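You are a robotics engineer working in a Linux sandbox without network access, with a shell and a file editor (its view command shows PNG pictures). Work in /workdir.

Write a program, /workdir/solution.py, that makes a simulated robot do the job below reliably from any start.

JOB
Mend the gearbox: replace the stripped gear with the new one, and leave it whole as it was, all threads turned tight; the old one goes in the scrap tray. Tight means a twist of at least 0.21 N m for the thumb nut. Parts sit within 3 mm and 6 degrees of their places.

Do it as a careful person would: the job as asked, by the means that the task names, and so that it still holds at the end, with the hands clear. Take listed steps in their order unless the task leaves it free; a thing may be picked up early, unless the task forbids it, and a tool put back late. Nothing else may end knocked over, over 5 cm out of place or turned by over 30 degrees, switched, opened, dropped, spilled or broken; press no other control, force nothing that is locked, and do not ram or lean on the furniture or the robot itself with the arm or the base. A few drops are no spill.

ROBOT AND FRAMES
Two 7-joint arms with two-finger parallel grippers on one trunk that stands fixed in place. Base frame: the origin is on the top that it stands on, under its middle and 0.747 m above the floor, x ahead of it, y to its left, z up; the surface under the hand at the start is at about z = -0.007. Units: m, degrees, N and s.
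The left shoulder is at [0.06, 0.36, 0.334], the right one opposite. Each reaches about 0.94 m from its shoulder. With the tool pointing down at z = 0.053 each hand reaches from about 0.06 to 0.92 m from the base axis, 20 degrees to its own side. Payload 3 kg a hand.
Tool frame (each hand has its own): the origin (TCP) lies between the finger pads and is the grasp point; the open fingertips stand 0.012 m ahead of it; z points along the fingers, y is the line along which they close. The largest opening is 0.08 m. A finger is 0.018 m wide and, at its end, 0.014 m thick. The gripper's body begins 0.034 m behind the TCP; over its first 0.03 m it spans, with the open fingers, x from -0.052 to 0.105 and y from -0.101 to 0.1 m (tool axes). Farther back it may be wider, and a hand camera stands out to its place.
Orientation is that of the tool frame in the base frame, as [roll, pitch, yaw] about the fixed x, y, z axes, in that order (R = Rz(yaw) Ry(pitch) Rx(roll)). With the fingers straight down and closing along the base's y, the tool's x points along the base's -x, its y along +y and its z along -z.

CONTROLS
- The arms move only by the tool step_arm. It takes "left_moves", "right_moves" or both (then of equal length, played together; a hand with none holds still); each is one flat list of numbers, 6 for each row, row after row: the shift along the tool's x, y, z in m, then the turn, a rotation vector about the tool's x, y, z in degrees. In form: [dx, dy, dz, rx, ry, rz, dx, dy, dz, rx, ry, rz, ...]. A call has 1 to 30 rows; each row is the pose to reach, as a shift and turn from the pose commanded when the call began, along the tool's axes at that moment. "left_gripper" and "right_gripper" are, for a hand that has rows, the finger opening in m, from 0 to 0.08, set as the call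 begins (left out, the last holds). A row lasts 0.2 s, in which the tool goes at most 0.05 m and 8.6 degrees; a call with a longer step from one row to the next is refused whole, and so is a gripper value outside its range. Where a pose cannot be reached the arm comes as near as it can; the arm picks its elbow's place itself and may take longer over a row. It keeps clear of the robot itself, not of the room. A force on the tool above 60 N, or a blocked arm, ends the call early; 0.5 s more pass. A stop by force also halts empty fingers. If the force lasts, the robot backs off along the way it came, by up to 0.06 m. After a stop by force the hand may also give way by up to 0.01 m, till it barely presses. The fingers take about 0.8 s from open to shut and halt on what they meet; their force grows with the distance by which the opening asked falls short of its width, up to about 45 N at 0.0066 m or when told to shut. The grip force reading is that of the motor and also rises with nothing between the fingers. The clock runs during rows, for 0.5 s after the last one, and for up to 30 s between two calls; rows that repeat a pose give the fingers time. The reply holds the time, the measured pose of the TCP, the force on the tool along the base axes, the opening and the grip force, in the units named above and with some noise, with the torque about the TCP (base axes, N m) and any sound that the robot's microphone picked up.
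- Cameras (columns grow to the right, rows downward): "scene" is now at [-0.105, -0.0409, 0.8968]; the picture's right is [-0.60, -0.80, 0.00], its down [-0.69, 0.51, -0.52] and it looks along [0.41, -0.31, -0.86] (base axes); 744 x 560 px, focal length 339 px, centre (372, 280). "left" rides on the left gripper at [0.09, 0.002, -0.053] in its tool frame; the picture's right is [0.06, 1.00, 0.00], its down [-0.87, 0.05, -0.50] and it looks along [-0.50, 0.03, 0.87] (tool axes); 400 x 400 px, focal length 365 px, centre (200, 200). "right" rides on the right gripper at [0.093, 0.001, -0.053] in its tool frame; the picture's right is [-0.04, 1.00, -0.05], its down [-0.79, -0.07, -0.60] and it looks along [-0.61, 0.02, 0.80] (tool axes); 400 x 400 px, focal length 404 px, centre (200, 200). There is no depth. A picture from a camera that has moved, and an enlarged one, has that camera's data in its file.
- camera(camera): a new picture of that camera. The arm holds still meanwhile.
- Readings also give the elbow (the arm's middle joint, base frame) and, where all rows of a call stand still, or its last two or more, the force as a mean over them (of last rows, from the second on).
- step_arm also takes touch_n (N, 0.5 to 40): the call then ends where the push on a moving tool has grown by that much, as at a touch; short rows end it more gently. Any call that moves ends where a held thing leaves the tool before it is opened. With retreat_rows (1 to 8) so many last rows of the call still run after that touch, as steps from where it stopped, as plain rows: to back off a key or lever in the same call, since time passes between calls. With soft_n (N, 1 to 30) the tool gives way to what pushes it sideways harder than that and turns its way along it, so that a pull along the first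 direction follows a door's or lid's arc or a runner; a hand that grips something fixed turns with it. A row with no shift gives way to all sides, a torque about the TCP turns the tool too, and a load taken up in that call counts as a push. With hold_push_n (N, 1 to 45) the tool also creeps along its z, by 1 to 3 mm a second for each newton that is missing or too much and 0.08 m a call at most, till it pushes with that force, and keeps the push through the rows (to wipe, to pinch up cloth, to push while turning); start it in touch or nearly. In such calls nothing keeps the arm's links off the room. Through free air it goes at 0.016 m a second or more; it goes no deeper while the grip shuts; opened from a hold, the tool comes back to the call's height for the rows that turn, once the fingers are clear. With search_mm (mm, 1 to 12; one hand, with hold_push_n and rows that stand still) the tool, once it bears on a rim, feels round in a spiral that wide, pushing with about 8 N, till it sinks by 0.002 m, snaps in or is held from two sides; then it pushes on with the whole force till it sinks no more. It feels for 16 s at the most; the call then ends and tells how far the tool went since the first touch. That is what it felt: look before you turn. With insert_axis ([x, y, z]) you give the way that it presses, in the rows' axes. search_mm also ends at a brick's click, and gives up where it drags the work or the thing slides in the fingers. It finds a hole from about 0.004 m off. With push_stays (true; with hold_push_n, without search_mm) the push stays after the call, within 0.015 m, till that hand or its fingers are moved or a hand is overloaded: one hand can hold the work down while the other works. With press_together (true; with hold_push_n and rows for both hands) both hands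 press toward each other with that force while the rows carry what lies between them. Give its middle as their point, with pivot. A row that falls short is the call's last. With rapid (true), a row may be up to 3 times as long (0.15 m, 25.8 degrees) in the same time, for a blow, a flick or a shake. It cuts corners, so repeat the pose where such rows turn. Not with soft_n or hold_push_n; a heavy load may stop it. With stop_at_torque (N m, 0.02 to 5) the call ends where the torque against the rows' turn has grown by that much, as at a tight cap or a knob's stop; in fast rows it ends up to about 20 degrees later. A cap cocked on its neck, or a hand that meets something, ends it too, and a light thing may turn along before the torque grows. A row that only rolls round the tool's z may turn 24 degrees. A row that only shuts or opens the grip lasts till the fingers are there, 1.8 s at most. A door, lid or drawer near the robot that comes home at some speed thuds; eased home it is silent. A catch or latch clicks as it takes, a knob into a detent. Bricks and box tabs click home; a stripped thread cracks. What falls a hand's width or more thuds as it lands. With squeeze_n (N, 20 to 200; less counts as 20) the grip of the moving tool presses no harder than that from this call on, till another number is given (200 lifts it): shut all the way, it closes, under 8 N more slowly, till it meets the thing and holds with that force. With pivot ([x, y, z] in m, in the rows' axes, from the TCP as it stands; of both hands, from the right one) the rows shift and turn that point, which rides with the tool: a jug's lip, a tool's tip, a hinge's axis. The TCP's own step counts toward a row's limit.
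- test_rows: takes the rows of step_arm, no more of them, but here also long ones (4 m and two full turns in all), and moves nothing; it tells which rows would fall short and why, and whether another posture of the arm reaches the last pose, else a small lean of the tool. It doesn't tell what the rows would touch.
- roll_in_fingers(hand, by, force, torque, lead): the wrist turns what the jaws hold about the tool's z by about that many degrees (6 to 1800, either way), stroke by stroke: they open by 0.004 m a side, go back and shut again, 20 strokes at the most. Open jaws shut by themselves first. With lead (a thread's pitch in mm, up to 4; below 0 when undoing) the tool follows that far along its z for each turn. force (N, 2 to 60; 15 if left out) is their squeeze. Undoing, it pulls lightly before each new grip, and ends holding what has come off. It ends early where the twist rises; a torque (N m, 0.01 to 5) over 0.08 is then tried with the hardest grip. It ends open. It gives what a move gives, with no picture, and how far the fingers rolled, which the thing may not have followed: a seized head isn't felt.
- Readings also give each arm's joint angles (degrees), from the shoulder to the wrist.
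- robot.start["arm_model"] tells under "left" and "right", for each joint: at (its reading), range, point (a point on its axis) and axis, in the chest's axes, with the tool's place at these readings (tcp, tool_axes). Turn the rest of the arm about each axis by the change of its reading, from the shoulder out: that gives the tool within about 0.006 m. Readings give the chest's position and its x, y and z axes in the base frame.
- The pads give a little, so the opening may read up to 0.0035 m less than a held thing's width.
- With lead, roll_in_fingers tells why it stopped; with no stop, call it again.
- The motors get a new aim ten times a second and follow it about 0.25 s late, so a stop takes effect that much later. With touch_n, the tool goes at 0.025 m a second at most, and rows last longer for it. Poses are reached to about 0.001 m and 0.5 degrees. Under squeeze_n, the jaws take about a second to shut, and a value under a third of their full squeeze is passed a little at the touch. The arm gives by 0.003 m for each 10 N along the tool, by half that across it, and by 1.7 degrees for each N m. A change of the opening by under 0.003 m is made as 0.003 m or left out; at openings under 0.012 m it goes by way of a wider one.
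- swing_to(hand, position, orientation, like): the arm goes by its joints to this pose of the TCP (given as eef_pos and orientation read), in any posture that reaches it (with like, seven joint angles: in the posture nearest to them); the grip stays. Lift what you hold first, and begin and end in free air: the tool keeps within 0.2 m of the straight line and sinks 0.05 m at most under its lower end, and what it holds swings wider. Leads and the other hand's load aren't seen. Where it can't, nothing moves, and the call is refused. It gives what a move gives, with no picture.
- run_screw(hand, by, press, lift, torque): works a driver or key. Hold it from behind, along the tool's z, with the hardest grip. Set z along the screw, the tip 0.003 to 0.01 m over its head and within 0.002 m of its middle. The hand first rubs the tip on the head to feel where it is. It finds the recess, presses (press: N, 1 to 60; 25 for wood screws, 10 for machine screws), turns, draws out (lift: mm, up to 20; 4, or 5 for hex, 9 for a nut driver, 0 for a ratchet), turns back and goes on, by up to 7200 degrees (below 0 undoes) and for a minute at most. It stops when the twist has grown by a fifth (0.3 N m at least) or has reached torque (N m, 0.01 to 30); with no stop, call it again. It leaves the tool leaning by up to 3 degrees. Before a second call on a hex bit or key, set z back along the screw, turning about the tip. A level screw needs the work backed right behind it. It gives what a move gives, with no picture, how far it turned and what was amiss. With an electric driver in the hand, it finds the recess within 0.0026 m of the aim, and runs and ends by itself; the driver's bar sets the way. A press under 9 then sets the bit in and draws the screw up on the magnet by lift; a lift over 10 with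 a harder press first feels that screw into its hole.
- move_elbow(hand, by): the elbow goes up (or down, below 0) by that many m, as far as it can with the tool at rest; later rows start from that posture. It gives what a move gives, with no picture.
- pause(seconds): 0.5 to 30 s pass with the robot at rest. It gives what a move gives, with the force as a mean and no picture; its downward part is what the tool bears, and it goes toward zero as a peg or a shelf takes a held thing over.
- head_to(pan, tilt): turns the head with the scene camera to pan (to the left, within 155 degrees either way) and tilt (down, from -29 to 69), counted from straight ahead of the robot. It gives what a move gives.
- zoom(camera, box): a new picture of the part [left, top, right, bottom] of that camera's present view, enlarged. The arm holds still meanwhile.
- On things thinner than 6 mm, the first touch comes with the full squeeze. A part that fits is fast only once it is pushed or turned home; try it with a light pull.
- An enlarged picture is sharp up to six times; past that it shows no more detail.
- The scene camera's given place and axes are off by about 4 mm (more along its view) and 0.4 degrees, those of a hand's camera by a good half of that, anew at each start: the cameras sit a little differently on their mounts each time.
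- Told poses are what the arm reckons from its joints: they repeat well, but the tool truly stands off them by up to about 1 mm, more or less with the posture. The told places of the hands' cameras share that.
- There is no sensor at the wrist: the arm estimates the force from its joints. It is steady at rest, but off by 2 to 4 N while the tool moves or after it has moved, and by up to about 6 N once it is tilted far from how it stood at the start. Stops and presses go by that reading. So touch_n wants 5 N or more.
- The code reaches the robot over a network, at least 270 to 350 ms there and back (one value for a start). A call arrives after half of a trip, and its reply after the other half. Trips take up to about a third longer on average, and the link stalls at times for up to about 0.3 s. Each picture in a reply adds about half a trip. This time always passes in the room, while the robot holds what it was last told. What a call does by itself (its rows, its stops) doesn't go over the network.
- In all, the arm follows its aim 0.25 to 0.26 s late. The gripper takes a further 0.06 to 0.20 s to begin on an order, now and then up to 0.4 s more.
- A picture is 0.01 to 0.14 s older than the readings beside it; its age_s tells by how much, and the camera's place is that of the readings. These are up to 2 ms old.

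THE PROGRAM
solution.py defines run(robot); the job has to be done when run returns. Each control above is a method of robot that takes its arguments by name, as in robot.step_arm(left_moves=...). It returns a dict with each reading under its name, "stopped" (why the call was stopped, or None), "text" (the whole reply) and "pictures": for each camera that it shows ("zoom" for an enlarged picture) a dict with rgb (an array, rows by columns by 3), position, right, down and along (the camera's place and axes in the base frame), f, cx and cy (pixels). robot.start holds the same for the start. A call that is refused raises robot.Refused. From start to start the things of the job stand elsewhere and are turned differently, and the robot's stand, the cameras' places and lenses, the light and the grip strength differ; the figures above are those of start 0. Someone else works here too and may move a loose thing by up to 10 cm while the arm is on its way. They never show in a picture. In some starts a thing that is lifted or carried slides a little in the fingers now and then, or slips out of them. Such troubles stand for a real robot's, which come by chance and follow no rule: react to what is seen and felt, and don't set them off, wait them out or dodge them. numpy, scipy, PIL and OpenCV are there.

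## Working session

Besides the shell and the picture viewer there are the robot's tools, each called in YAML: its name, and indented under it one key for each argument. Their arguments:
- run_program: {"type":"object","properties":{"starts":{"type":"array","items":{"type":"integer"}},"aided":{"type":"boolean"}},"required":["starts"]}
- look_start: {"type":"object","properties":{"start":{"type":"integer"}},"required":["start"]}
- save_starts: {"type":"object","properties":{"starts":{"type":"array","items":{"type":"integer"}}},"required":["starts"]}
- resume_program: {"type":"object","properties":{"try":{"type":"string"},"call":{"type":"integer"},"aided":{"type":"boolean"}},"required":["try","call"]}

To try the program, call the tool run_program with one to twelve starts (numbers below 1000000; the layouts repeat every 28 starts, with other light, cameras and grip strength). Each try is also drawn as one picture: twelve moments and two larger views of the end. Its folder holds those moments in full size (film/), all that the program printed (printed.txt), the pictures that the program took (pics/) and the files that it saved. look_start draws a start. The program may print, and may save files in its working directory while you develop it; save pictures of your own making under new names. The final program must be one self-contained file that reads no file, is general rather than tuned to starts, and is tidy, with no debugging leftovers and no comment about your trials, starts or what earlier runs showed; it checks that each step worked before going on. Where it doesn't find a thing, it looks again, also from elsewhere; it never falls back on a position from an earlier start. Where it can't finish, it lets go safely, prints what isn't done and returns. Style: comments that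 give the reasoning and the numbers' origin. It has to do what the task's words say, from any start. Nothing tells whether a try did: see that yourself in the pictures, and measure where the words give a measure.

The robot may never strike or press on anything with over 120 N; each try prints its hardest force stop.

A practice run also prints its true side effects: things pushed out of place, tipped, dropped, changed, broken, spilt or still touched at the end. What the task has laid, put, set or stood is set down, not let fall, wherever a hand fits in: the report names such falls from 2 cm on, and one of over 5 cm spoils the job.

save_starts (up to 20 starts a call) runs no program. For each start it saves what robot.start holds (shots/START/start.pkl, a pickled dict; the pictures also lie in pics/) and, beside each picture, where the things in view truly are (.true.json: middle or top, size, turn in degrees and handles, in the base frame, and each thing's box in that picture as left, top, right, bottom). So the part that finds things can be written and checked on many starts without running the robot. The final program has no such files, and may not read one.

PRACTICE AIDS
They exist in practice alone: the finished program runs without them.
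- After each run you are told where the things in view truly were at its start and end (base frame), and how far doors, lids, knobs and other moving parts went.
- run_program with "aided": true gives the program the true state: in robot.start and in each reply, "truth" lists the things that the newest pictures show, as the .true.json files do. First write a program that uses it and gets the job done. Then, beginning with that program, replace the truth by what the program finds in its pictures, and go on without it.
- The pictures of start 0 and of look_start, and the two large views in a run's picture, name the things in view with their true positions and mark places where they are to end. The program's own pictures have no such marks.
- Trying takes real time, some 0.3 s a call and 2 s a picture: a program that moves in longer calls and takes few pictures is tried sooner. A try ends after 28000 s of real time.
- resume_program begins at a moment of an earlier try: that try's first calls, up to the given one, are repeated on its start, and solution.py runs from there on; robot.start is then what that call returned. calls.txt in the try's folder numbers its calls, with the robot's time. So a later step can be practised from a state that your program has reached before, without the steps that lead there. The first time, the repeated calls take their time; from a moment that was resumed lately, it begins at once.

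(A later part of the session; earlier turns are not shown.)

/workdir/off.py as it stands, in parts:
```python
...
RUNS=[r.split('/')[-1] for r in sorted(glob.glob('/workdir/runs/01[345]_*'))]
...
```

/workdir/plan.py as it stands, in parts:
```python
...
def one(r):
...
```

```bash
cd /workdir && cat hdr.py src/motion.py
```

```text
"""Mends the gearbox: both thumb nuts and the bridge come off, the stripped gear goes in the
scrap tray, the new one on its shaft, and bridge and nuts go back on, turned tight.

Things are found by laying drawings of them on the edges in the pictures. Every step is
checked by sight or touch, and is begun anew, with a fresh look, if it went wrong.
"""
from collections import namedtuple
from contextlib import suppress
from functools import lru_cache
from itertools import islice, product

import cv2
import numpy as np
from scipy import ndimage
from scipy.spatial.transform import Rotation

UP = np.array([0.0, 0.0, 1.0])


class Trouble(Exception):
    """A step could not be done."""


class OutOfReach(Trouble):
    """The arm fell short of a pose."""


def wrap(angle, period=360.0):
    return (angle + period / 2) % period - period / 2


def unit(angle):
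    return np.stack([np.cos(np.radians(angle)), np.sin(np.radians(angle))], axis=-1)


def bearing(v):
    return np.degrees(np.arctan2(v[1], v[0]))


def length(v):
    return np.linalg.norm(v, axis=-1)


def turn(axes, angles):
    return Rotation.from_euler(axes, angles, degrees=True).as_matrix()


def at(xy, z):
    return np.array([xy[0], xy[1], z])


def tool_axes(heading, tilt=0.0):
    """Fingers down, the camera's side toward `heading`. A tilt about the line on which
    the jaws close swings the fingertips that way too, and raises the camera."""
    (c, s), (ct, st) = unit(heading), unit(tilt)
    return np.array([[c * ct, s, c * st], [s * ct, -c, s * st], [st, 0.0, -ct]])


def between(start, end, step, sweep):
    """Poses from one to the other, at most `step` metres and `sweep` degrees apart."""
    spin = Rotation.from_matrix(start[1].T @ end[1]).as_rotvec()
    n = int(max(length(end[0] - start[0]) / step, np.degrees(length(spin)) / sweep)) + 1
    return [(start[0] + (end[0] - start[0]) * s, start[1] @ Rotation.from_rotvec(spin * s).as_matrix())
            for s in np.arange(1, n + 1) / n]


# ---------------------------------------------------------------- the arms

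class Arm:
    """One arm, worked like a crane: its links stay near the upright plane through the
    shoulder. `roll` is the hand's turn against that plane, anticlockwise from above and
    0 with the camera toward the shoulder."""

    # Shoulder to wrist: 0.212 m with the elbow at its stop and 0.72 m stretched. Close
    # to either the arm throws its elbow to the side.
    STRETCH = (0.232, 0.69)

    def __init__(self, robot, side, readings):
        self.robot, self.side, self.readings = robot, side, readings
        self.model = model = robot.start["arm_model"][side]
        joints = np.array(model["point"])
        self.shoulder = joints[0] + robot.start["chest position"]
        self.inward = -np.sign(self.shoulder[1])
        self.sense = np.sign(model["axis"][0][2])  # the left arm's joints count the other way
        wrist = np.array(model["tcp"]) - joints[5]
        self.hand_length = abs(wrist @ model["axis"][6])
        self.wrist_offset = np.sqrt(wrist @ wrist - self.hand_length ** 2)
        self.mid_roll = -self.sense * np.mean(model["range"][6])
        self.roll_span = np.ptp(model["range"][6]) / 2 - 25  # the elbow's place uses up some
        self.aim_p, self.aim_R = self.p, self.R
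        camera = robot.start["pictures"][side]
        self.eye = self.R.T @ (camera["position"] - self.p)
        # The fingers fill the foot of the picture, so the camera aims a little high.
        self.gaze = self.R.T @ (np.array(camera["along"]) - 0.1 * np.array(camera["down"]))
        self.mount = np.zeros(6)

    def reading(self, name):
        return np.array(self.readings[f"{self.side}_{name}"])

    @property
    def p(self):
        return self.reading("eef_pos")

    @property
    def R(self):
        return turn("xyz", self.reading("orientation"))

    @property
    def opening(self):
        return float(self.reading("opening"))

    def azimuth(self, p):
        return bearing(p[:2] - self.shoulder[:2])

    def radius(self, p):
        return length(p[:2] - self.shoulder[:2])

    def place(self, azimuth, radius, z):
        return at(self.shoulder[:2] + radius * unit(azimuth), z)

    def roll_for(self, p, heading):
        return self.mid_roll + wrap(heading - 180 - self.azimuth(p) - self.mid_roll)

    def heading_for(self, p, roll):
        return self.azimuth(p) + 180 + roll

    def stance(self):
        """The commanded pose as place, heading and tilt."""
        x = self.aim_R[:, 0]
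        return self.aim_p.copy(), bearing(x), np.degrees(np.arcsin(x[2]))

    def wrist(self, p, R):
        """The wrist stands off the tool's axis on the side of the elbow, which is some
        0.3 m over the shoulder."""
        top = p - self.hand_length * R[:, 2]
        side = R[:, :2] @ (R[:, :2].T @ (self.shoulder + 0.3 * UP - top))
        return top + self.wrist_offset * side / length(side)

    def too_near(self, p, R):
        return self.radius(self.wrist(p, R)) < self.STRETCH[0]

    def reaches(self, p, R):
        return (not self.too_near(p, R) and length(self.wrist(p, R) - self.shoulder) < self.STRETCH[1]
                and abs(self.roll_for(p, bearing(R[:, 0])) - self.mid_roll) < self.roll_span)

    def play(self, poses, grip=None, **options):
        """Runs through these base-frame poses, a row each; tells why it stopped, if it did."""
        while poses:
            rows = []
            for p, R in poses[:30]:
                spin = Rotation.from_matrix(self.aim_R.T @ R).as_rotvec(degrees=True)
                if rows and length(spin - rows[-1][3:]) > 90:
                    break  # rotation vectors jump at half a turn
                rows.append(np.r_[self.aim_R.T @ (p - self.aim_p), spin])
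            order = {f"{self.side}_moves": np.round(np.ravel(rows), 6).tolist()}
            if grip is not None:
                order[f"{self.side}_gripper"] = float(min(grip, 0.08))
            reply = self.robot.step_arm(**order, **options)
            self.readings.update(reply)
            self.aim_p, self.aim_R = poses[len(rows) - 1]
            if reply["stopped"] or "hold_push_n" in options:
                self.resync(1.0)
            if reply["stopped"]:
                return reply["stopped"]
            poses, grip = poses[len(rows):], None
        return None

    def resync(self, share=0.5):
        """Rows count from the commanded pose, which isn't told. In free air the measured
        pose scatters about it, so my reckoning of it is drawn part way there."""
        self.aim_p = self.aim_p + share * (self.p - self.aim_p)
        off = Rotation.from_matrix(self.aim_R.T @ self.R).as_rotvec()
        self.aim_R = self.aim_R @ Rotation.from_rotvec(share * off).as_matrix()

    def line(self, p, R=None, step=0.03, grip=None, **options):
        """A straight move at `step` metres a row."""
        end = (p, self.aim_R if R is None else R)
        return self.play(between((self.aim_p, self.aim_R), end, step, 8), grip, **options)

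    def jaws(self, opening, **options):
        self.play([(self.aim_p, self.aim_R)], opening, **options)

    def spin(self, angle, step=22.5, grip=None, z=None, **options):
        """Works the jaws, then goes to height z, then rolls anticlockwise by angle."""
        poses = [] if grip is None else [(self.aim_p, self.aim_R)]
        p = self.aim_p
        if z is not None:
            p = at(p, z)
            poses.append((p, self.aim_R))
        angle *= 0.99999  # so that half a turn fits into one call
        n = int(np.ceil(abs(angle) / step))
        poses += [(p, self.aim_R @ turn("z", -angle * i / n)) for i in range(1, n + 1)]
        return self.play(poses, grip, **options)

    def arc(self, start, end):
        """Poses from one stance to another, swinging round the shoulder and bulging
        outward where the arm would have to fold too far."""
        a, b = [np.array([self.azimuth(p), self.radius(p), p[2], self.roll_for(p, heading), tilt])
                for p, heading, tilt in (start, end)]
        d = b - a
        way = length([np.radians(d[0]) * max(a[1], b[1]), d[1], d[2]])
        n = int(max(way / 0.025, np.hypot(d[0] + d[3], d[4]) / 7.5)) + 1
        poses = [(start[0], tool_axes(*start[1:]))]
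        for azimuth, radius, z, roll, tilt in a + np.outer(np.arange(1, n) / n, d):
            R = tool_axes(azimuth + 180 + roll, tilt)
            while self.too_near(self.place(azimuth, radius, z), R):
                radius += 0.003
            poses.append((self.place(azimuth, radius, z), R))
        return poses + [(end[0], tool_axes(*end[1:]))]

    def follow(self, poses, grip=None, step=0.045):
        """A move through free air, which has to arrive."""
        path = [(self.aim_p, self.aim_R)]
        for pose in poses:
            path += between(path[-1], pose, step, 8.3)
        stopped = self.play(path[1:], grip)
        short = length(self.p - path[-1][0]) > 0.005
        self.resync(1.0 if short else 0.5)
        if stopped:
            raise Trouble(f"the {self.side} arm was {stopped}")
        if short:
            raise OutOfReach(f"the {self.side} arm fell short of its place")

    def swing(self, p, R, like):
        self.readings.update(self.robot.swing_to(
            hand=self.side, position=p.tolist(), like=[float(angle) for angle in like],
            orientation=Rotation.from_matrix(R).as_euler("xyz", degrees=True).tolist()))
        self.aim_p, self.aim_R = p, R
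        if self.readings["stopped"]:
            self.resync(1.0)

    def tuck(self, azimuth):
        """Stands the arm up, elbow in the crane's plane, the hand high over all on the table."""
        self.line(at(self.aim_p, max(self.aim_p[2], 0.40)), step=0.04)
        self.swing(self.place(azimuth, 0.32, 0.56), tool_axes(azimuth + 180),
                   [self.sense * azimuth, -30, 0, 120, 0, 90, 0])

    def rates(self, joints):
        """How the tool shifts and turns with each joint, in this posture."""
        points, axes = np.array([*self.model["point"], self.model["tcp"]]), np.array(self.model["axis"], float)
        for i, angle in enumerate(joints - self.model["at"]):
            R = Rotation.from_rotvec(axes[i] * angle, degrees=True).as_matrix()
            points[i + 1:] = (points[i + 1:] - points[i]) @ R.T + points[i]
            axes[i + 1:] = axes[i + 1:] @ R.T
        return np.c_[np.cross(axes, points[-1] - points[:-1]), axes].T

    def awkwardness(self, joints):
        """Chiefly the joints' travel for a shift of the tool, in radians to the metre. It is
        5 or 6 in a good posture; from about 11 on, the arm may shudder against a hard thing."""
        to_stops = abs(joints - np.transpose(self.model["range"])).min(axis=0)
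        return (np.linalg.norm(np.linalg.pinv(self.rates(joints))[:, :3], 2)
                + abs(joints[2]) / 25 + np.maximum(3 - to_stops / 2, 0).sum())

    def ease(self):
        """Left to itself the arm wanders into awkward postures. This takes it to the best one
        nearby, the tool at rest, in stages of 32 degrees, in which the tool strays by 1 mm."""
        now, (low, high) = self.reading("joint angles"), np.transpose(self.model["range"])
        best, stages = self.awkwardness(now) - 1, []
        for way in np.outer((1, -1), np.linalg.svd(self.rates(now))[2][-1]):
            path = [now]
            while len(path) < 36 and np.all((path[-1] + 4 * way > low) & (path[-1] + 4 * way < high)):
                path.append(path[-1] + 4 * way)
                idle = np.linalg.svd(self.rates(path[-1]))[2][-1]  # the joints' move that leaves the tool alone
                way = idle * np.sign(idle @ way)
                if (cost := self.awkwardness(path[-1])) < best:
                    best, stages = cost, path[:0:-8][::-1]
        with suppress(self.robot.Refused):
            for like in stages:
                self.swing(self.aim_p, self.aim_R, like)
```

```bash
cd /workdir && cat > prof.py <<'E'
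import sys; sys.argv=['plan.py','1']
from plan import *
import cProfile,pstats
R={int(r[9:])%28:r for r in RUNS+[d[5:] for d in sorted(glob.glob('runs/01[678]*'))]}
pr=cProfile.Profile(); pr.enable(); one(R[18]); pr.disable()
pstats.Stats(pr).sort_stats('cumtime').print_stats(22)
E
timeout 500 python3 prof.py | cut -c1-150 | tail -32
```

```text
18 r23(38s)
         54682477 function calls (54682467 primitive calls) in 53.036 seconds

   Ordered by: cumulative time
   List reduced from 222 to 22 due to restriction <22>

   ncalls  tottime  percall  cumtime  percall filename:lineno(function)
        1    0.002    0.002   53.036   53.036 /workdir/plan.py:16(one)
        3    0.039    0.013   52.569   17.523 src/job.py:235(work_place)
      542    0.014    0.000   47.102    0.087 src/job.py:214(next_lead)
     1360    0.520    0.000   47.008    0.035 src/job.py:186(lead)
   198719    0.120    0.000   44.765    0.000 {built-in method builtins.all}
   269008    0.208    0.000   44.111    0.000 src/job.py:201(stance)
   269008    4.389    0.000   43.903    0.000 src/job.py:179(nut_stance)
        1    0.005    0.005   37.706   37.706 src/job.py:67(choose_arm)
   295557    0.319    0.000   26.863    0.000 src/hand.py:110(allows)
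  1409384    5.626    0.000   11.322    0.000 src/motion.py:17(unit)
   564565    1.356    0.000   10.801    0.000 src/motion.py:37(tool_axes)
   295557    0.500    0.000   10.474    0.000 src/motion.py:127(reaches)
   151718    1.707    0.000   10.388    0.000 src/hand.py:105(overlap)
   278945    1.168    0.000    8.222    0.000 src/hand.py:267(grip_point)
   624783    4.476    0.000    7.822    0.000 src/motion.py:117(wrist)
  1164049    0.828    0.000    6.271    0.000 src/motion.py:25(length)
   295557    0.214    0.000    5.862    0.000 src/motion.py:124(too_near)
   193893    1.650    0.000    5.621    0.000 src/table.py:39(index)
      282    0.023    0.000    4.877    0.017 src/job.py:244(<genexpr>)
   562119    0.368    0.000    4.876    0.000 src/sight.py:57(on)
     3007    0.029    0.000    4.646    0.002 src/job.py:164(workable)
```

```bash
cd /workdir && timeout 560 python3 plan.py 1 19 22
```

```text
Traceback (most recent call last):
  File "/workdir/plan.py", line 30, in <module>
    Pool(2).map(one,[R[k] for k in (map(int,sys.argv[2:]) if sys.argv[2:] else sorted(R))],1)
                     ~^^^
KeyError: 19
```

```bash
cd /workdir && ls runs | tr '\n' ' ' | cut -c1-1500; echo; cat off.py | head -40; timeout 500 python3 plan.py 1 22
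```

```text
003_start1 004_start1 005_start11 006_start11 007_start11 008_start11 008_start19 008_start26 010_start11 010_start16 010_start24 010_start39 010_start5 010_start9 011_start11 011_start16 011_start24 011_start5 011_start9 012_start24 013_start12 013_start18 013_start2 013_start25 014_start28 014_start29 014_start30 014_start31 014_start32 014_start33 014_start34 014_start35 014_start36 014_start37 014_start38 014_start41 015_start42 015_start43 015_start45 015_start46 015_start48 015_start49 015_start51 015_start52 015_start53 015_start54 015_start55 016_start11 016_start5 016_start9 017_start11 017_start16 017_start18 017_start2 017_start25 017_start34 017_start41 017_start5 018_start11 018_start12 018_start18 018_start2 018_start25 018_start26 018_start34 018_start4 018_start41 018_start7 019_start34 019_start4 019_start57 019_start59 019_start66 019_start69 019_start70 019_start71 019_start73 019_start75 019_start78 019_start80 020_start71 021_start71 022_start71 023_start78 024_start71 

# offline helpers
import pickle,glob,sys,time
for f in ['hdr.py','src/motion.py','src/sight.py','src/parts.py','src/table.py','src/hand.py','src/job.py']:
    try: exec(compile(open('/workdir/'+f).read(),f,'exec'))
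    except FileNotFoundError: pass
from mont import mont
np.set_printoptions(precision=4,suppress=True,linewidth=200)
def shots(run):
    out=[]
    with open(f'/workdir/runs/{run}/shots.pkl','rb') as f:
        try:
            while 1: out.append(pickle.load(f))
        except EOFError: return out
def tr(s,name,near=None):
    c=[t for t in s['truth'] if name in t['name'] and 'centre' in t and 'size' in t]
    if not c: return None
    return c[0] if near is None else min(c,key=lambda t:length(np.array(t['centre'][:2])-near[:2]))
def tpose(s,name,k=None,near=None):
    t=tr(s,name,near)
    if not t and name=='scrap': t=[dict(centre=t['top'],foot_top_z=[t['top'][2]-0.004],yaw=t['yaw']) for t in s['truth'] if 'scrap' in t['name']][0]
    return t and Pose(*t['centre'][:2],t['foot_top_z'][0],t['yaw'],k or tr(s,'housing')['size'][0]/0.19)
def mkview(s,mount=np.zeros(6)):
    if s['cam']=='scene': return View(s['pic'])
    R=turn('xyz',s['o']); v=View(s['pic'],R,mount); w=s['opening']/2
    for g in(-1,1): v.cover(np.array([[x*a,g*(w+y),z] for x in(-1,1) for a,y,z in((0.011,-0.002,0.014),(0.011,0.017,0.014),(0.013,-0.002,-0.04),(0.013,0.034,-0.02),(0.013,0.034,-0.04))])@R.T+s['p'])
    return v
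def draw(view,items,size=400,crop=None,gain=True):
    im=view.rgb; o=np.zeros(2); h=max(im.shape[:2])
    if crop is not None:
        px=outline(*items[0],view)[1]; px=px[sample(view.open,px)>.5] if (sample(view.open,px)>.5).any() else px; h=np.ptp(px,axis=0).max()*crop; o=(px.max(0)+px.min(0))/2-h/2
    z=size/h; im=cv2.warpAffine(im,np.array([[z,0,-o[0]*z],[0,z,-o[1]*z]]),(size,size if crop else int(im.shape[0]*z)),flags=cv2.INTER_CUBIC)
    im=np.uint8(np.clip(255*(np.clip(im,0,255)/np.percentile(im,99))**0.7 if gain else im,0,255))[...,::-1].copy()
    for sh,po in items:
        px=outline(sh,po,view)[1]
        for q in (px[sample(view.open,px)>.5]-o)*z: cv2.circle(im,tuple(int(v) for v in np.round(q)),1 if size>450 else 0,(255,255,0),-1)
    return im
RUNS=[r.split('/')[-1] for r in sorted(glob.glob('/workdir/runs/01[345]_*'))]
class _R: pass
def arms(s):
    r=_R(); r.start=_START; return {h:Arm(r,h,s['readings']) for h in('left','right')}Traceback (most recent call last):
  File "/workdir/plan.py", line 30, in <module>
    Pool(2).map(one,[R[k] for k in (map(int,sys.argv[2:]) if sys.argv[2:] else sorted(R))],1)
                     ~^^^
KeyError: 22
```

```bash
cd /workdir && sed -i "s/runs\/01\[678\]\*/runs\/01[6789]*/" plan.py && timeout 500 python3 plan.py 3 19 22; ./build.sh; cat src/dev.py src/hooks.py tail.py sm.py
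```

```text
19 r0 r0 r0
22 r9 r9 r5
import builtins, pickle, time as _time
_f = open('log.txt', 'w')
_shots = open('shots.pkl', 'wb')
_state = {'n': 0, 'truth': [], 't': 0}
def _fmt(x):
    if isinstance(x, (float, np.floating)): return '%g' % round(x, 4 if abs(x) < 2 else 1)
    if isinstance(x, (np.ndarray, list, tuple)) and np.ndim(np.array(x, dtype=object)) > 0: return '[' + ','.join(_fmt(v) for v in x) + ']'
    return str(x)
def log(*a): builtins.print(_state['n'], 't%.0f' % _state['t'], *[_fmt(x) for x in a], file=_f, flush=True)
def T(name, near=None):
    c = [t for t in _state['truth'] if name in t['name'] and 'centre' in t]
    if not c: return None
    return c[0] if near is None else min(c, key=lambda t: np.linalg.norm(np.array(t['centre'][:len(near)]) - near))
def TS(name, near=None):
    t = T(name, near)
    return 'T(none)' if t is None else ('T(%s %s y%s t%s)' % (name, t['centre'], t.get('yaw'), t.get('tilt'))).replace(', ', ',')
class Spy:
    def __init__(s, r):
        s._r = r; s.start = r.start; s.Refused = r.Refused; s._last = dict(r.start); _state['truth'] = r.start.get('truth', [])
        s._c = open('trace.txt', 'w')
    def __getattr__(s, name):
        def call(**k):
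            try:
                r = getattr(s._r, name)(**k)
            except s.Refused as e:
                log('REFUSED', name, str(e)[:200]); raise
            _state['n'] += 1; _state['t'] = r.get('t', _state['t'])
            if 'truth' in r:
                names = {t['name'] for t in r['truth']}
                _state['truth'] = r['truth'] + [t for t in _state['truth'] if t['name'] not in names]
            s._last.update(r)
            h = 'left' if 'left_moves' in k or k.get('hand') == 'left' else 'right'
            brief = {a: ((np.round(b, 3).tolist() if isinstance(b, (float, list)) else b) if 'moves' not in a else (len(b) // 6, [round(x, 4) for x in b[-6:]])) for a, b in k.items()}
            extra = [l for l in r['text'].split('\n') if not l.startswith(('t:', 'left_', 'right_', 'left joints', 'right joints', 'chest', 'head', 'taken', 'stops so far'))]
            builtins.print(_state['n'], _state['t'], name, str(brief).replace(' ', ''), *[str(r.get(h + x, '')).replace(' ', '') for x in ('_eef_pos', '_orientation', '_ft_force', '_ft_torque', '_opening', '_grasp_force', '_joint angles')], extra, file=s._c, flush=True)
            for c, p in r.get('pictures', {}).items():
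                cam = k.get('camera', c)
                pickle.dump(dict(n=_state['n'], tag=_state.get('tag'), cam=cam, pic=p, truth=_state['truth'], p=s._last.get(cam + '_eef_pos'), o=s._last.get(cam + '_orientation'), opening=s._last.get(cam + '_opening'), readings={a: b for a, b in s._last.items() if a.startswith(('left_', 'right_'))}), _shots); _shots.flush()
            return r
        return call

def _err(thing, pose=None):
    pose = pose or thing.pose
    name = {'gearbox': 'housing', 'tray': 'scrap'}.get(thing.name, thing.name)
    t = T(name, pose.xy)
    if not t or 'foot_top_z' not in t: return '%s %s lean%.0f' % (thing.name, _fmt(list(pose[:4])), pose.lean)
    e = 1000 * (np.r_[pose.on(0, thing.height / 2).xy - t['centre'][:2], pose.z - t['foot_top_z'][0]])
    return '%s err[%.1f %.1f %.1f] yaw%.1f lean%.0f/%s' % (thing.name, *e, wrap(pose.yaw - t.get('yaw', 0), thing.period), pose.lean, t.get('tilt'))
def _hook(cls, name, after):
    f = getattr(cls, name)
    def g(self, *a, **k):
        old = _state.get('tag'); _state['tag'] = name + ' ' + str(getattr(a[0], 'name', '') if a else ''); _state['me'] = self
        try: r = f(self, *a, **k)
        finally: _state['tag'] = old
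        o = after(self, r, *a)
        if o is not None: log(name, *o)
        return r
    setattr(cls, name, g)
_bf = best_fit
def best_fit(*a):
    r = _bf(*a); _state['score'] = round(float(r[0]), 2); return r
_F = lambda s: [round(float(v), 1) for v in s.arm.reading('ft_force')]
_hook(Handler, 'find', lambda s, r, t, *a: None)
_hook(Handler, 'refine', lambda s, r, t, v: (r, _state['score'], _err(t)))
_hook(Handler, 'seek', lambda s, r, t, *a: (r[0], _err(t, r[1])))
_hook(Handler, 'confirm', lambda s, r, t, *a: (r, _state['score'], _err(t)))
def _th(s, r, p): _state['h'] = s.hold.p; return (' see_hold', _state['score'], _err(p, s.held_pose(s.hold)))
_hook(Handler, 'take_hold', _th)
_hook(Handler, 'follow_slide', lambda s, r, v: (' see_hold', np.round(1000 * (s.hold.p - _state['h']), 1), _err(s.held, s.held_pose(s.hold))))
_hook(Handler, 'set_down', lambda s, r, p, h, t, *a: (r, p, t, *a))
_hook(Mender, 'choose_arm', lambda s, r: (s.arm.side, len(s.table.leaflets), _err(s.box), _err(s.new_gear), _err(s.tray)))
_hook(Mender, 'measure_box', lambda s, r: (_err(s.box), s.box.pose.size, T('housing') and T('housing').get('size'), s.arm.mount, [n.slack for n in s.nuts]))
_hook(Mender, 'work_place', lambda s, r, *a: (s.arm.side, len(a), r and np.array(r[:4]) - s.box.pose[:4]))
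_hook(Mender, 'walk', lambda s, r, g, t: (s.off_by(s.box.pose, g),))
_hook(Mender, 'comes_up', lambda s, r: (r, round(1000 * (s.arm.p[2] - s.arm.aim_p[2]) + 3, 1), _F(s)))
_hook(Mender, 'twist', lambda s, r, n, *a: (r, TS('thumb nut', s.arm.p), T('housing') and T('housing').get('yaw')))
_hook(Mender, 'offer', lambda s, r, p, *a: (_err(p, s.held_pose(s.hold)), 'aim', np.round(1000 * (s.held_pose(s.hold).xy - s.seat(p).xy), 1), _err(s.box)))
_hook(Mender, 'feel_for_hole', lambda s, r: (s.held and s.height_over(s.held.seat[1]),))
_hook(Mender, 'wiggle', lambda s, r, *a: (s.held and s.height_over(s.held.seat[1]),))
_hook(Mender, 'height_on_seat', lambda s, r, p: ('sits', r, _state['score'], p.name, TS(p.name, s.seat(p).xy)))
_hook(Mender, 'tighten', lambda s, r, n: ('sits nut', n.flats))
_hook(Mender, 'finish', lambda s, r: [TS('thumb nut', s.seat(n).xy) for n in s.nuts] + [TS('housing')])
def print(*a):
    log('PRINT', *a)
    if not str(a[0]).startswith('Trouble'): builtins.print(str(a[0])[:60])
_run0=run
def run(robot):
    import traceback
    try: _run0(Spy(robot))
    except Exception:
        log(traceback.format_exc()); builtins.print('CRASH')
import sys,glob,re
for d in sorted(glob.glob('runs/%s*'%sys.argv[1])):
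    L=open(d+'/log.txt').read().split('\n'); print('==',d[5:],'feel',sum('feel_for' in l for l in L),'wig',sum(' wiggle' in l for l in L),'park',sum('set_down' in l for l in L),'tw',' '.join(l.split()[3][:4] if ' twist ' in l else '|' for l in L if ' twist ' in l or 'sits' in l and 'nut' in l))
    for l in L:
        if re.search('Trouble|Not done|REFUSED|Error|refine False|confirm|sits False|set_down False| None',l) and ' twist ' not in l: print('  ',l[:130].replace('PRINT ',''))
    for l in open(d+'/trace.txt'):
        if re.search('passed its limit|blocked|crack|thud',l): print('  !',l[:12],l[l.rfind("['"):][:70].strip())
```

run_program:
  starts: [34,57,66,71,78,25,70,81,83,86,90,97]
  aided: true

```text
start 34: the program ran to its end; ended at 1839 s after 904 calls; force stops 0; side effects: none; picture: runs/025_start34/film.png
truly, at the start (base frame, m): gearbox housing middle [0.215, 0.199, 0.036], turned -70.0 degrees; step gear middle [0.21, 0.213, 0.041], turned -70.0 degrees; new gear middle [0.289, 0.03, 0.001], turned -4.0 degrees; gear bridge middle [0.215, 0.199, 0.063], turned -70.0 degrees; thumb nut middle [0.189, 0.268, 0.079], turned -116.0 degrees; thumb nut middle [0.241, 0.13, 0.079], turned 177.0 degrees; stripped gear middle [0.222, 0.18, 0.046], turned -70.0 degrees; scrap tray top [0.268, -0.11, -0.005], turned -30.0 degrees; gearbox leaflet middle [0.483, 0.274, 0.122], turned -73.0 degrees; scrap tray middle [0.268, -0.11, 0.005], turned -30.0 degrees
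truly, at the end (base frame, m): gearbox housing middle [0.27, -0.02, 0.036], turned 125.0 degrees; step gear middle [0.279, -0.032, 0.041], turned 127.0 degrees; new gear middle [0.258, -0.003, 0.046], turned -151.0 degrees; gear bridge middle [0.27, -0.02, 0.063], turned 125.0 degrees; thumb nut middle [0.312, -0.08, 0.077], turned -135.0 degrees; thumb nut middle [0.228, 0.04, 0.077], turned -115.0 degrees; stripped gear middle [0.231, -0.142, 0.005], turned -107.0 degrees; scrap tray top [0.232, -0.142, -0.005], turned -48.0 degrees
truly, parts that move: motor pinion turns from 0 (shut) to 360 (open) degrees: 0 at the start, 0 to 0 on the way, -0 at the end
Not done: leaving the gearbox in its place, with its nuts ti

start 57: the program ran to its end; ended at 1321 s after 604 calls; force stops 0; side effects: none; picture: runs/025_start57/film.png
truly, at the start (base frame, m): gearbox housing middle [0.232, -0.221, 0.044], turned -164.0 degrees; step gear middle [0.246, -0.217, 0.049], turned -164.0 degrees; new gear middle [0.377, -0.169, 0.009], turned -55.0 degrees; gear bridge middle [0.232, -0.221, 0.071], turned -164.0 degrees; thumb nut middle [0.303, -0.201, 0.084], turned -164.0 degrees; thumb nut middle [0.161, -0.241, 0.086], turned 107.0 degrees; stripped gear middle [0.212, -0.226, 0.054], turned -164.0 degrees; scrap tray top [0.522, -0.417, 0.002], turned -63.0 degrees; gearbox leaflet middle [0.585, -0.063, 0.139], turned -81.0 degrees; scrap tray middle [0.522, -0.417, 0.012], turned -63.0 degrees
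truly, at the end (base frame, m): gearbox housing middle [0.23, -0.222, 0.044], turned -165.0 degrees; step gear middle [0.244, -0.218, 0.049], turned -165.0 degrees; new gear middle [0.21, -0.228, 0.054], turned 43.0 degrees; gear bridge middle [0.229, -0.222, 0.071], turned -164.0 degrees; thumb nut middle [0.301, -0.202, 0.084], turned 70.0 degrees; thumb nut middle [0.159, -0.241, 0.084], turned -9.0 degrees; stripped gear middle [0.522, -0.416, 0.012], turned 28.0 degrees; scrap tray top [0.522, -0.417, 0.002], turned -63.0 degrees
truly, parts that move: motor pinion turns from 0 (shut) to 360 (open) degrees: -0 at the start, -0 to -0 on the way, 0 at the end
The gearbox is mended.

start 66: the program ran to its end; ended at 1218 s after 575 calls; force stops 0; side effects: none; picture: runs/025_start66/film.png
truly, at the start (base frame, m): gearbox housing middle [0.185, -0.04, 0.042], turned -83.0 degrees; step gear middle [0.183, -0.025, 0.047], turned -83.0 degrees; new gear middle [0.351, -0.087, 0.006], turned -71.0 degrees; gear bridge middle [0.185, -0.04, 0.069], turned -83.0 degrees; thumb nut middle [0.176, 0.034, 0.084], turned -118.0 degrees; thumb nut middle [0.194, -0.113, 0.082], turned -83.0 degrees; stripped gear middle [0.187, -0.06, 0.051], turned -83.0 degrees; scrap tray top [0.275, -0.3, 0.0], turned -14.0 degrees; gearbox leaflet middle [0.588, -0.073, 0.134], turned -96.0 degrees; scrap tray middle [0.275, -0.3, 0.011], turned -14.0 degrees
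truly, at the end (base frame, m): gearbox housing middle [0.185, -0.039, 0.042], turned -84.0 degrees; step gear middle [0.183, -0.024, 0.047], turned -83.0 degrees; new gear middle [0.187, -0.059, 0.051], turned 0.0 degrees; gear bridge middle [0.184, -0.038, 0.069], turned -84.0 degrees; thumb nut middle [0.176, 0.034, 0.082], turned -33.0 degrees; thumb nut middle [0.193, -0.112, 0.082], turned -1.0 degrees; stripped gear middle [0.287, -0.299, 0.011], turned -171.0 degrees; scrap tray top [0.275, -0.3, 0.0], turned -14.0 degrees
truly, parts that move: motor pinion turns from 0 (shut) to 360 (open) degrees: -0 at the start, -0 to -0 on the way, 0 at the end
The gearbox is mended.

start 71: the program ran to its end; ended at 1132 s after 523 calls; force stops 0; side effects: none; picture: runs/025_start71/film.png
truly, at the start (base frame, m): gearbox housing middle [0.398, -0.326, 0.039], turned -35.0 degrees; step gear middle [0.385, -0.317, 0.044], turned -35.0 degrees; new gear middle [0.341, -0.707, 0.003], turned 70.0 degrees; gear bridge middle [0.398, -0.326, 0.067], turned -35.0 degrees; thumb nut middle [0.336, -0.282, 0.081], turned 142.0 degrees; thumb nut middle [0.459, -0.37, 0.081], turned 77.0 degrees; stripped gear middle [0.415, -0.338, 0.049], turned -35.0 degrees; scrap tray top [0.433, -0.656, -0.004], turned 138.0 degrees; scrap tray middle [0.433, -0.656, 0.006], turned 138.0 degrees; gearbox leaflet middle [0.65, -0.551, 0.13], turned -87.0 degrees
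truly, at the end (base frame, m): gearbox housing middle [0.398, -0.326, 0.039], turned -35.0 degrees; step gear middle [0.385, -0.317, 0.044], turned -35.0 degrees; new gear middle [0.415, -0.338, 0.049], turned -132.0 degrees; gear bridge middle [0.397, -0.326, 0.067], turned -35.0 degrees; thumb nut middle [0.336, -0.283, 0.08], turned -55.0 degrees; thumb nut middle [0.46, -0.369, 0.08], turned 131.0 degrees; stripped gear middle [0.432, -0.654, 0.006], turned -178.0 degrees; scrap tray top [0.434, -0.656, -0.004], turned 138.0 degrees
truly, parts that move: motor pinion turns from 0 (shut) to 360 (open) degrees: 0 at the start, 0 to 0 on the way, 0 at the end
The gearbox is mended.

start 78: the program ran to its end; ended at 1264 s after 605 calls; force stops 0; side effects: none; picture: runs/025_start78/film.png
truly, at the start (base frame, m): gearbox housing middle [0.276, -0.234, 0.042], turned -66.0 degrees; step gear middle [0.27, -0.221, 0.047], turned -66.0 degrees; new gear middle [0.344, -0.437, 0.007], turned -100.0 degrees; gear bridge middle [0.276, -0.234, 0.069], turned -66.0 degrees; thumb nut middle [0.247, -0.169, 0.083], turned -33.0 degrees; thumb nut middle [0.306, -0.3, 0.083], turned -147.0 degrees; stripped gear middle [0.285, -0.252, 0.052], turned -66.0 degrees; gearbox leaflet middle [0.6, -0.341, 0.141], turned -84.0 degrees; scrap tray middle [0.24, -0.653, 0.011], turned 12.0 degrees; wheel motor middle [0.297, 0.231, 0.023], turned -84.0 degrees
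truly, at the end (base frame, m): gearbox housing middle [0.276, -0.234, 0.042], turned -69.0 degrees; step gear middle [0.27, -0.221, 0.047], turned -70.0 degrees; new gear middle [0.283, -0.253, 0.052], turned -13.0 degrees; gear bridge middle [0.275, -0.234, 0.069], turned -68.0 degrees; thumb nut middle [0.249, -0.167, 0.082], turned 108.0 degrees; thumb nut middle [0.302, -0.301, 0.082], turned -113.0 degrees
truly, parts that move: motor pinion turns from 0 (shut) to 360 (open) degrees: 0 at the start, 0 to 0 on the way, 0 at the end
The gearbox is mended.

start 25: the program ran to its end; ended at 1392 s after 629 calls; force stops 0; side effects: none; picture: runs/025_start25/film.png
truly, at the start (base frame, m): gearbox housing middle [0.219, -0.322, 0.044], turned -80.0 degrees; step gear middle [0.216, -0.308, 0.049], turned -80.0 degrees; gear bridge middle [0.219, -0.322, 0.072], turned -80.0 degrees; thumb nut middle [0.207, -0.249, 0.085], turned -80.0 degrees; thumb nut middle [0.231, -0.395, 0.088], turned -40.0 degrees; stripped gear middle [0.222, -0.343, 0.054], turned -80.0 degrees; scrap tray top [0.237, -0.685, 0.002], turned -111.0 degrees; scrap tray middle [0.237, -0.685, 0.012], turned -111.0 degrees; wheel motor middle [0.342, 0.27, 0.025], turned -96.0 degrees
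truly, at the end (base frame, m): gearbox housing middle [0.22, -0.323, 0.044], turned -82.0 degrees; step gear middle [0.217, -0.308, 0.049], turned -85.0 degrees; new gear middle [0.223, -0.343, 0.054], turned 75.0 degrees; gear bridge middle [0.22, -0.322, 0.071], turned -82.0 degrees; thumb nut middle [0.209, -0.249, 0.085], turned 160.0 degrees; thumb nut middle [0.23, -0.396, 0.085], turned 124.0 degrees
truly, parts that move: motor pinion turns from 0 (shut) to 360 (open) degrees: -0 at the start, -0 to 0.6 on the way, 0.6 at the end
The gearbox is mended.

start 70: the program ran to its end; ended at 1255 s after 589 calls; force stops 0; side effects: none; picture: runs/025_start70/film.png
truly, at the start (base frame, m): gearbox housing middle [0.222, -0.203, 0.045], turned -49.0 degrees; step gear middle [0.211, -0.19, 0.05], turned -49.0 degrees; gear bridge middle [0.222, -0.203, 0.075], turned -49.0 degrees; thumb nut middle [0.169, -0.141, 0.092], turned -31.0 degrees; thumb nut middle [0.276, -0.265, 0.092], turned 118.0 degrees; stripped gear middle [0.237, -0.22, 0.056], turned -49.0 degrees; gearbox leaflet middle [0.534, -0.405, 0.132], turned -96.0 degrees
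truly, at the end (base frame, m): gearbox housing middle [0.221, -0.203, 0.045], turned -50.0 degrees; step gear middle [0.211, -0.191, 0.05], turned -50.0 degrees; new gear middle [0.236, -0.221, 0.056], turned -147.0 degrees; gear bridge middle [0.221, -0.203, 0.075], turned -50.0 degrees; thumb nut middle [0.169, -0.141, 0.09], turned 63.0 degrees; thumb nut middle [0.274, -0.266, 0.09], turned 170.0 degrees
truly, parts that move: motor pinion turns from 0 (shut) to 360 (open) degrees: 0 at the start, 0 to 0 on the way, -0 at the end
The gearbox is mended.

start 81: the program ran to its end; ended at 1369 s after 664 calls; force stops 1, the hardest at 60 N; side effects: none; picture: runs/025_start81/film.png
truly, at the start (base frame, m): gearbox housing middle [0.219, -0.322, 0.044], turned -80.0 degrees; step gear middle [0.216, -0.308, 0.049], turned -80.0 degrees; new gear middle [0.296, -0.515, 0.009], turned -20.0 degrees; gear bridge middle [0.219, -0.322, 0.072], turned -80.0 degrees; thumb nut middle [0.207, -0.249, 0.085], turned -80.0 degrees; gearbox leaflet middle [0.517, -0.513, 0.14], turned -94.0 degrees; scrap tray middle [0.237, -0.685, 0.012], turned -111.0 degrees
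truly, at the end (base frame, m): gearbox housing middle [0.219, -0.32, 0.044], turned -80.0 degrees; step gear middle [0.216, -0.305, 0.049], turned -82.0 degrees; new gear middle [0.223, -0.34, 0.054], turned 87.0 degrees; gear bridge middle [0.219, -0.32, 0.071], turned -80.0 degrees; thumb nut middle [0.206, -0.247, 0.085], turned -179.0 degrees; thumb nut middle [0.232, -0.393, 0.085], turned -39.0 degrees
truly, parts that move: motor pinion turns from 0 (shut) to 360 (open) degrees: -0 at the start, -0 to -0 on the way, 0 at the end
The gearbox is mended.

start 83: the program ran to its end; ended at 2045 s after 908 calls; force stops 1, the hardest at 88 N; side effects: none; picture: runs/025_start83/film.png
truly, at the start (base frame, m): gearbox housing middle [0.353, -0.314, 0.042], turned -93.0 degrees; step gear middle [0.354, -0.299, 0.047], turned -93.0 degrees; new gear middle [0.294, -0.463, 0.008], turned 141.0 degrees; gear bridge middle [0.353, -0.314, 0.068], turned -93.0 degrees; thumb nut middle [0.356, -0.243, 0.083], turned -168.0 degrees; thumb nut middle [0.349, -0.385, 0.081], turned -93.0 degrees; stripped gear middle [0.352, -0.334, 0.051], turned -93.0 degrees; scrap tray top [0.441, -0.635, 0.002], turned -83.0 degrees; gearbox leaflet middle [0.599, -0.211, 0.142], turned -80.0 degrees; scrap tray middle [0.441, -0.635, 0.013], turned -83.0 degrees
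truly, at the end (base frame, m): gearbox housing middle [0.397, -0.187, 0.042], turned 103.0 degrees; step gear middle [0.401, -0.201, 0.047], turned 103.0 degrees; new gear middle [0.393, -0.168, 0.051], turned 76.0 degrees; gear bridge middle [0.397, -0.187, 0.068], turned 104.0 degrees; thumb nut middle [0.414, -0.256, 0.081], turned 11.0 degrees; thumb nut middle [0.415, -0.5, 0.006], turned -90.0 degrees; stripped gear middle [0.443, -0.636, 0.012], turned -176.0 degrees; scrap tray top [0.442, -0.635, 0.002], turned -83.0 degrees
truly, parts that move: motor pinion turns from 0 (shut) to 360 (open) degrees: -0 at the start, -0 to -0 on the way, 0 at the end
Not done: putting the first nut on; putting the second nut o

start 86: the program ran to its end; ended at 1111 s after 501 calls; force stops 0; side effects: none; picture: runs/025_start86/film.png
truly, at the start (base frame, m): gearbox housing middle [0.279, 0.199, 0.049], turned 35.0 degrees; step gear middle [0.266, 0.19, 0.054], turned 35.0 degrees; new gear middle [0.481, 0.365, 0.011], turned -62.0 degrees; gear bridge middle [0.279, 0.199, 0.078], turned 35.0 degrees; thumb nut middle [0.214, 0.153, 0.095], turned -172.0 degrees; thumb nut middle [0.345, 0.245, 0.093], turned 35.0 degrees; stripped gear middle [0.298, 0.212, 0.059], turned 35.0 degrees; scrap tray top [0.6, 0.584, 0.004], turned 57.0 degrees; gearbox leaflet middle [0.26, 0.613, 0.136], turned 43.0 degrees; scrap tray middle [0.6, 0.584, 0.014], turned 57.0 degrees
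truly, at the end (base frame, m): gearbox housing middle [0.282, 0.2, 0.049], turned 35.0 degrees; step gear middle [0.269, 0.191, 0.054], turned 35.0 degrees; new gear middle [0.3, 0.213, 0.059], turned -173.0 degrees; gear bridge middle [0.282, 0.2, 0.078], turned 36.0 degrees; thumb nut middle [0.217, 0.154, 0.093], turned 130.0 degrees; thumb nut middle [0.347, 0.246, 0.093], turned -141.0 degrees; stripped gear middle [0.598, 0.584, 0.015], turned 162.0 degrees; scrap tray top [0.6, 0.584, 0.004], turned 57.0 degrees
truly, parts that move: motor pinion turns from 0 (shut) to 360 (open) degrees: -0 at the start, -0 to -0 on the way, -0 at the end
The gearbox is mended.

start 90: the program ran to its end; ended at 663 s after 321 calls; force stops 0; side effects: none; picture: runs/025_start90/film.png
truly, at the start (base frame, m): gearbox housing middle [0.215, 0.199, 0.036], turned -70.0 degrees; step gear middle [0.21, 0.213, 0.041], turned -70.0 degrees; new gear middle [0.289, 0.03, 0.001], turned -4.0 degrees; gear bridge middle [0.215, 0.199, 0.063], turned -70.0 degrees; thumb nut middle [0.189, 0.268, 0.079], turned -116.0 degrees; thumb nut middle [0.241, 0.13, 0.079], turned 177.0 degrees; stripped gear middle [0.222, 0.18, 0.046], turned -70.0 degrees; scrap tray top [0.268, -0.11, -0.005], turned -30.0 degrees; gearbox leaflet middle [0.483, 0.274, 0.122], turned -73.0 degrees
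truly, at the end (base frame, m): gearbox housing middle [0.216, 0.199, 0.036], turned -70.0 degrees; step gear middle [0.211, 0.213, 0.041], turned -70.0 degrees; new gear middle [0.37, -0.02, 0.001], turned 0.0 degrees; gear bridge middle [0.215, 0.199, 0.063], turned -70.0 degrees; thumb nut middle [0.49, -0.05, -0.001], turned -66.0 degrees; thumb nut middle [0.254, -0.003, -0.001], turned -88.0 degrees; stripped gear middle [0.223, 0.18, 0.046], turned -70.0 degrees; scrap tray top [0.268, -0.11, -0.005], turned -30.0 degrees
truly, parts that move: motor pinion turns from 0 (shut) to 360 (open) degrees: 0 at the start, 0 to 0 on the way, 0 at the end
Not done: taking the second nut off; taking the bridge off;

start 97: the program ran to its end; ended at 1198 s after 563 calls; force stops 0; side effects: none; picture: runs/025_start97/film.png
truly, at the start (base frame, m): gearbox housing middle [0.281, -0.274, 0.045], turned -50.0 degrees; step gear middle [0.271, -0.262, 0.05], turned -50.0 degrees; new gear middle [0.411, -0.208, 0.007], turned -179.0 degrees; gear bridge middle [0.281, -0.274, 0.074], turned -50.0 degrees; thumb nut middle [0.23, -0.213, 0.089], turned -50.0 degrees; thumb nut middle [0.332, -0.336, 0.089], turned -50.0 degrees; stripped gear middle [0.295, -0.291, 0.055], turned -50.0 degrees; scrap tray top [0.29, -0.488, 0.0], turned -106.0 degrees; gearbox leaflet middle [0.592, -0.14, 0.137], turned -92.0 degrees; scrap tray middle [0.29, -0.488, 0.011], turned -106.0 degrees
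truly, at the end (base frame, m): gearbox housing middle [0.28, -0.272, 0.045], turned -51.0 degrees; step gear middle [0.27, -0.26, 0.05], turned -51.0 degrees; new gear middle [0.294, -0.29, 0.055], turned -148.0 degrees; gear bridge middle [0.281, -0.272, 0.074], turned -51.0 degrees; thumb nut middle [0.23, -0.211, 0.089], turned 134.0 degrees; thumb nut middle [0.33, -0.334, 0.089], turned -120.0 degrees; stripped gear middle [0.3, -0.483, 0.011], turned -173.0 degrees; scrap tray top [0.29, -0.488, 0.0], turned -106.0 degrees
truly, parts that move: motor pinion turns from 0 (shut) to 360 (open) degrees: -0 at the start, -0 to -0 on the way, 0 at the end
The gearbox is mended.
```

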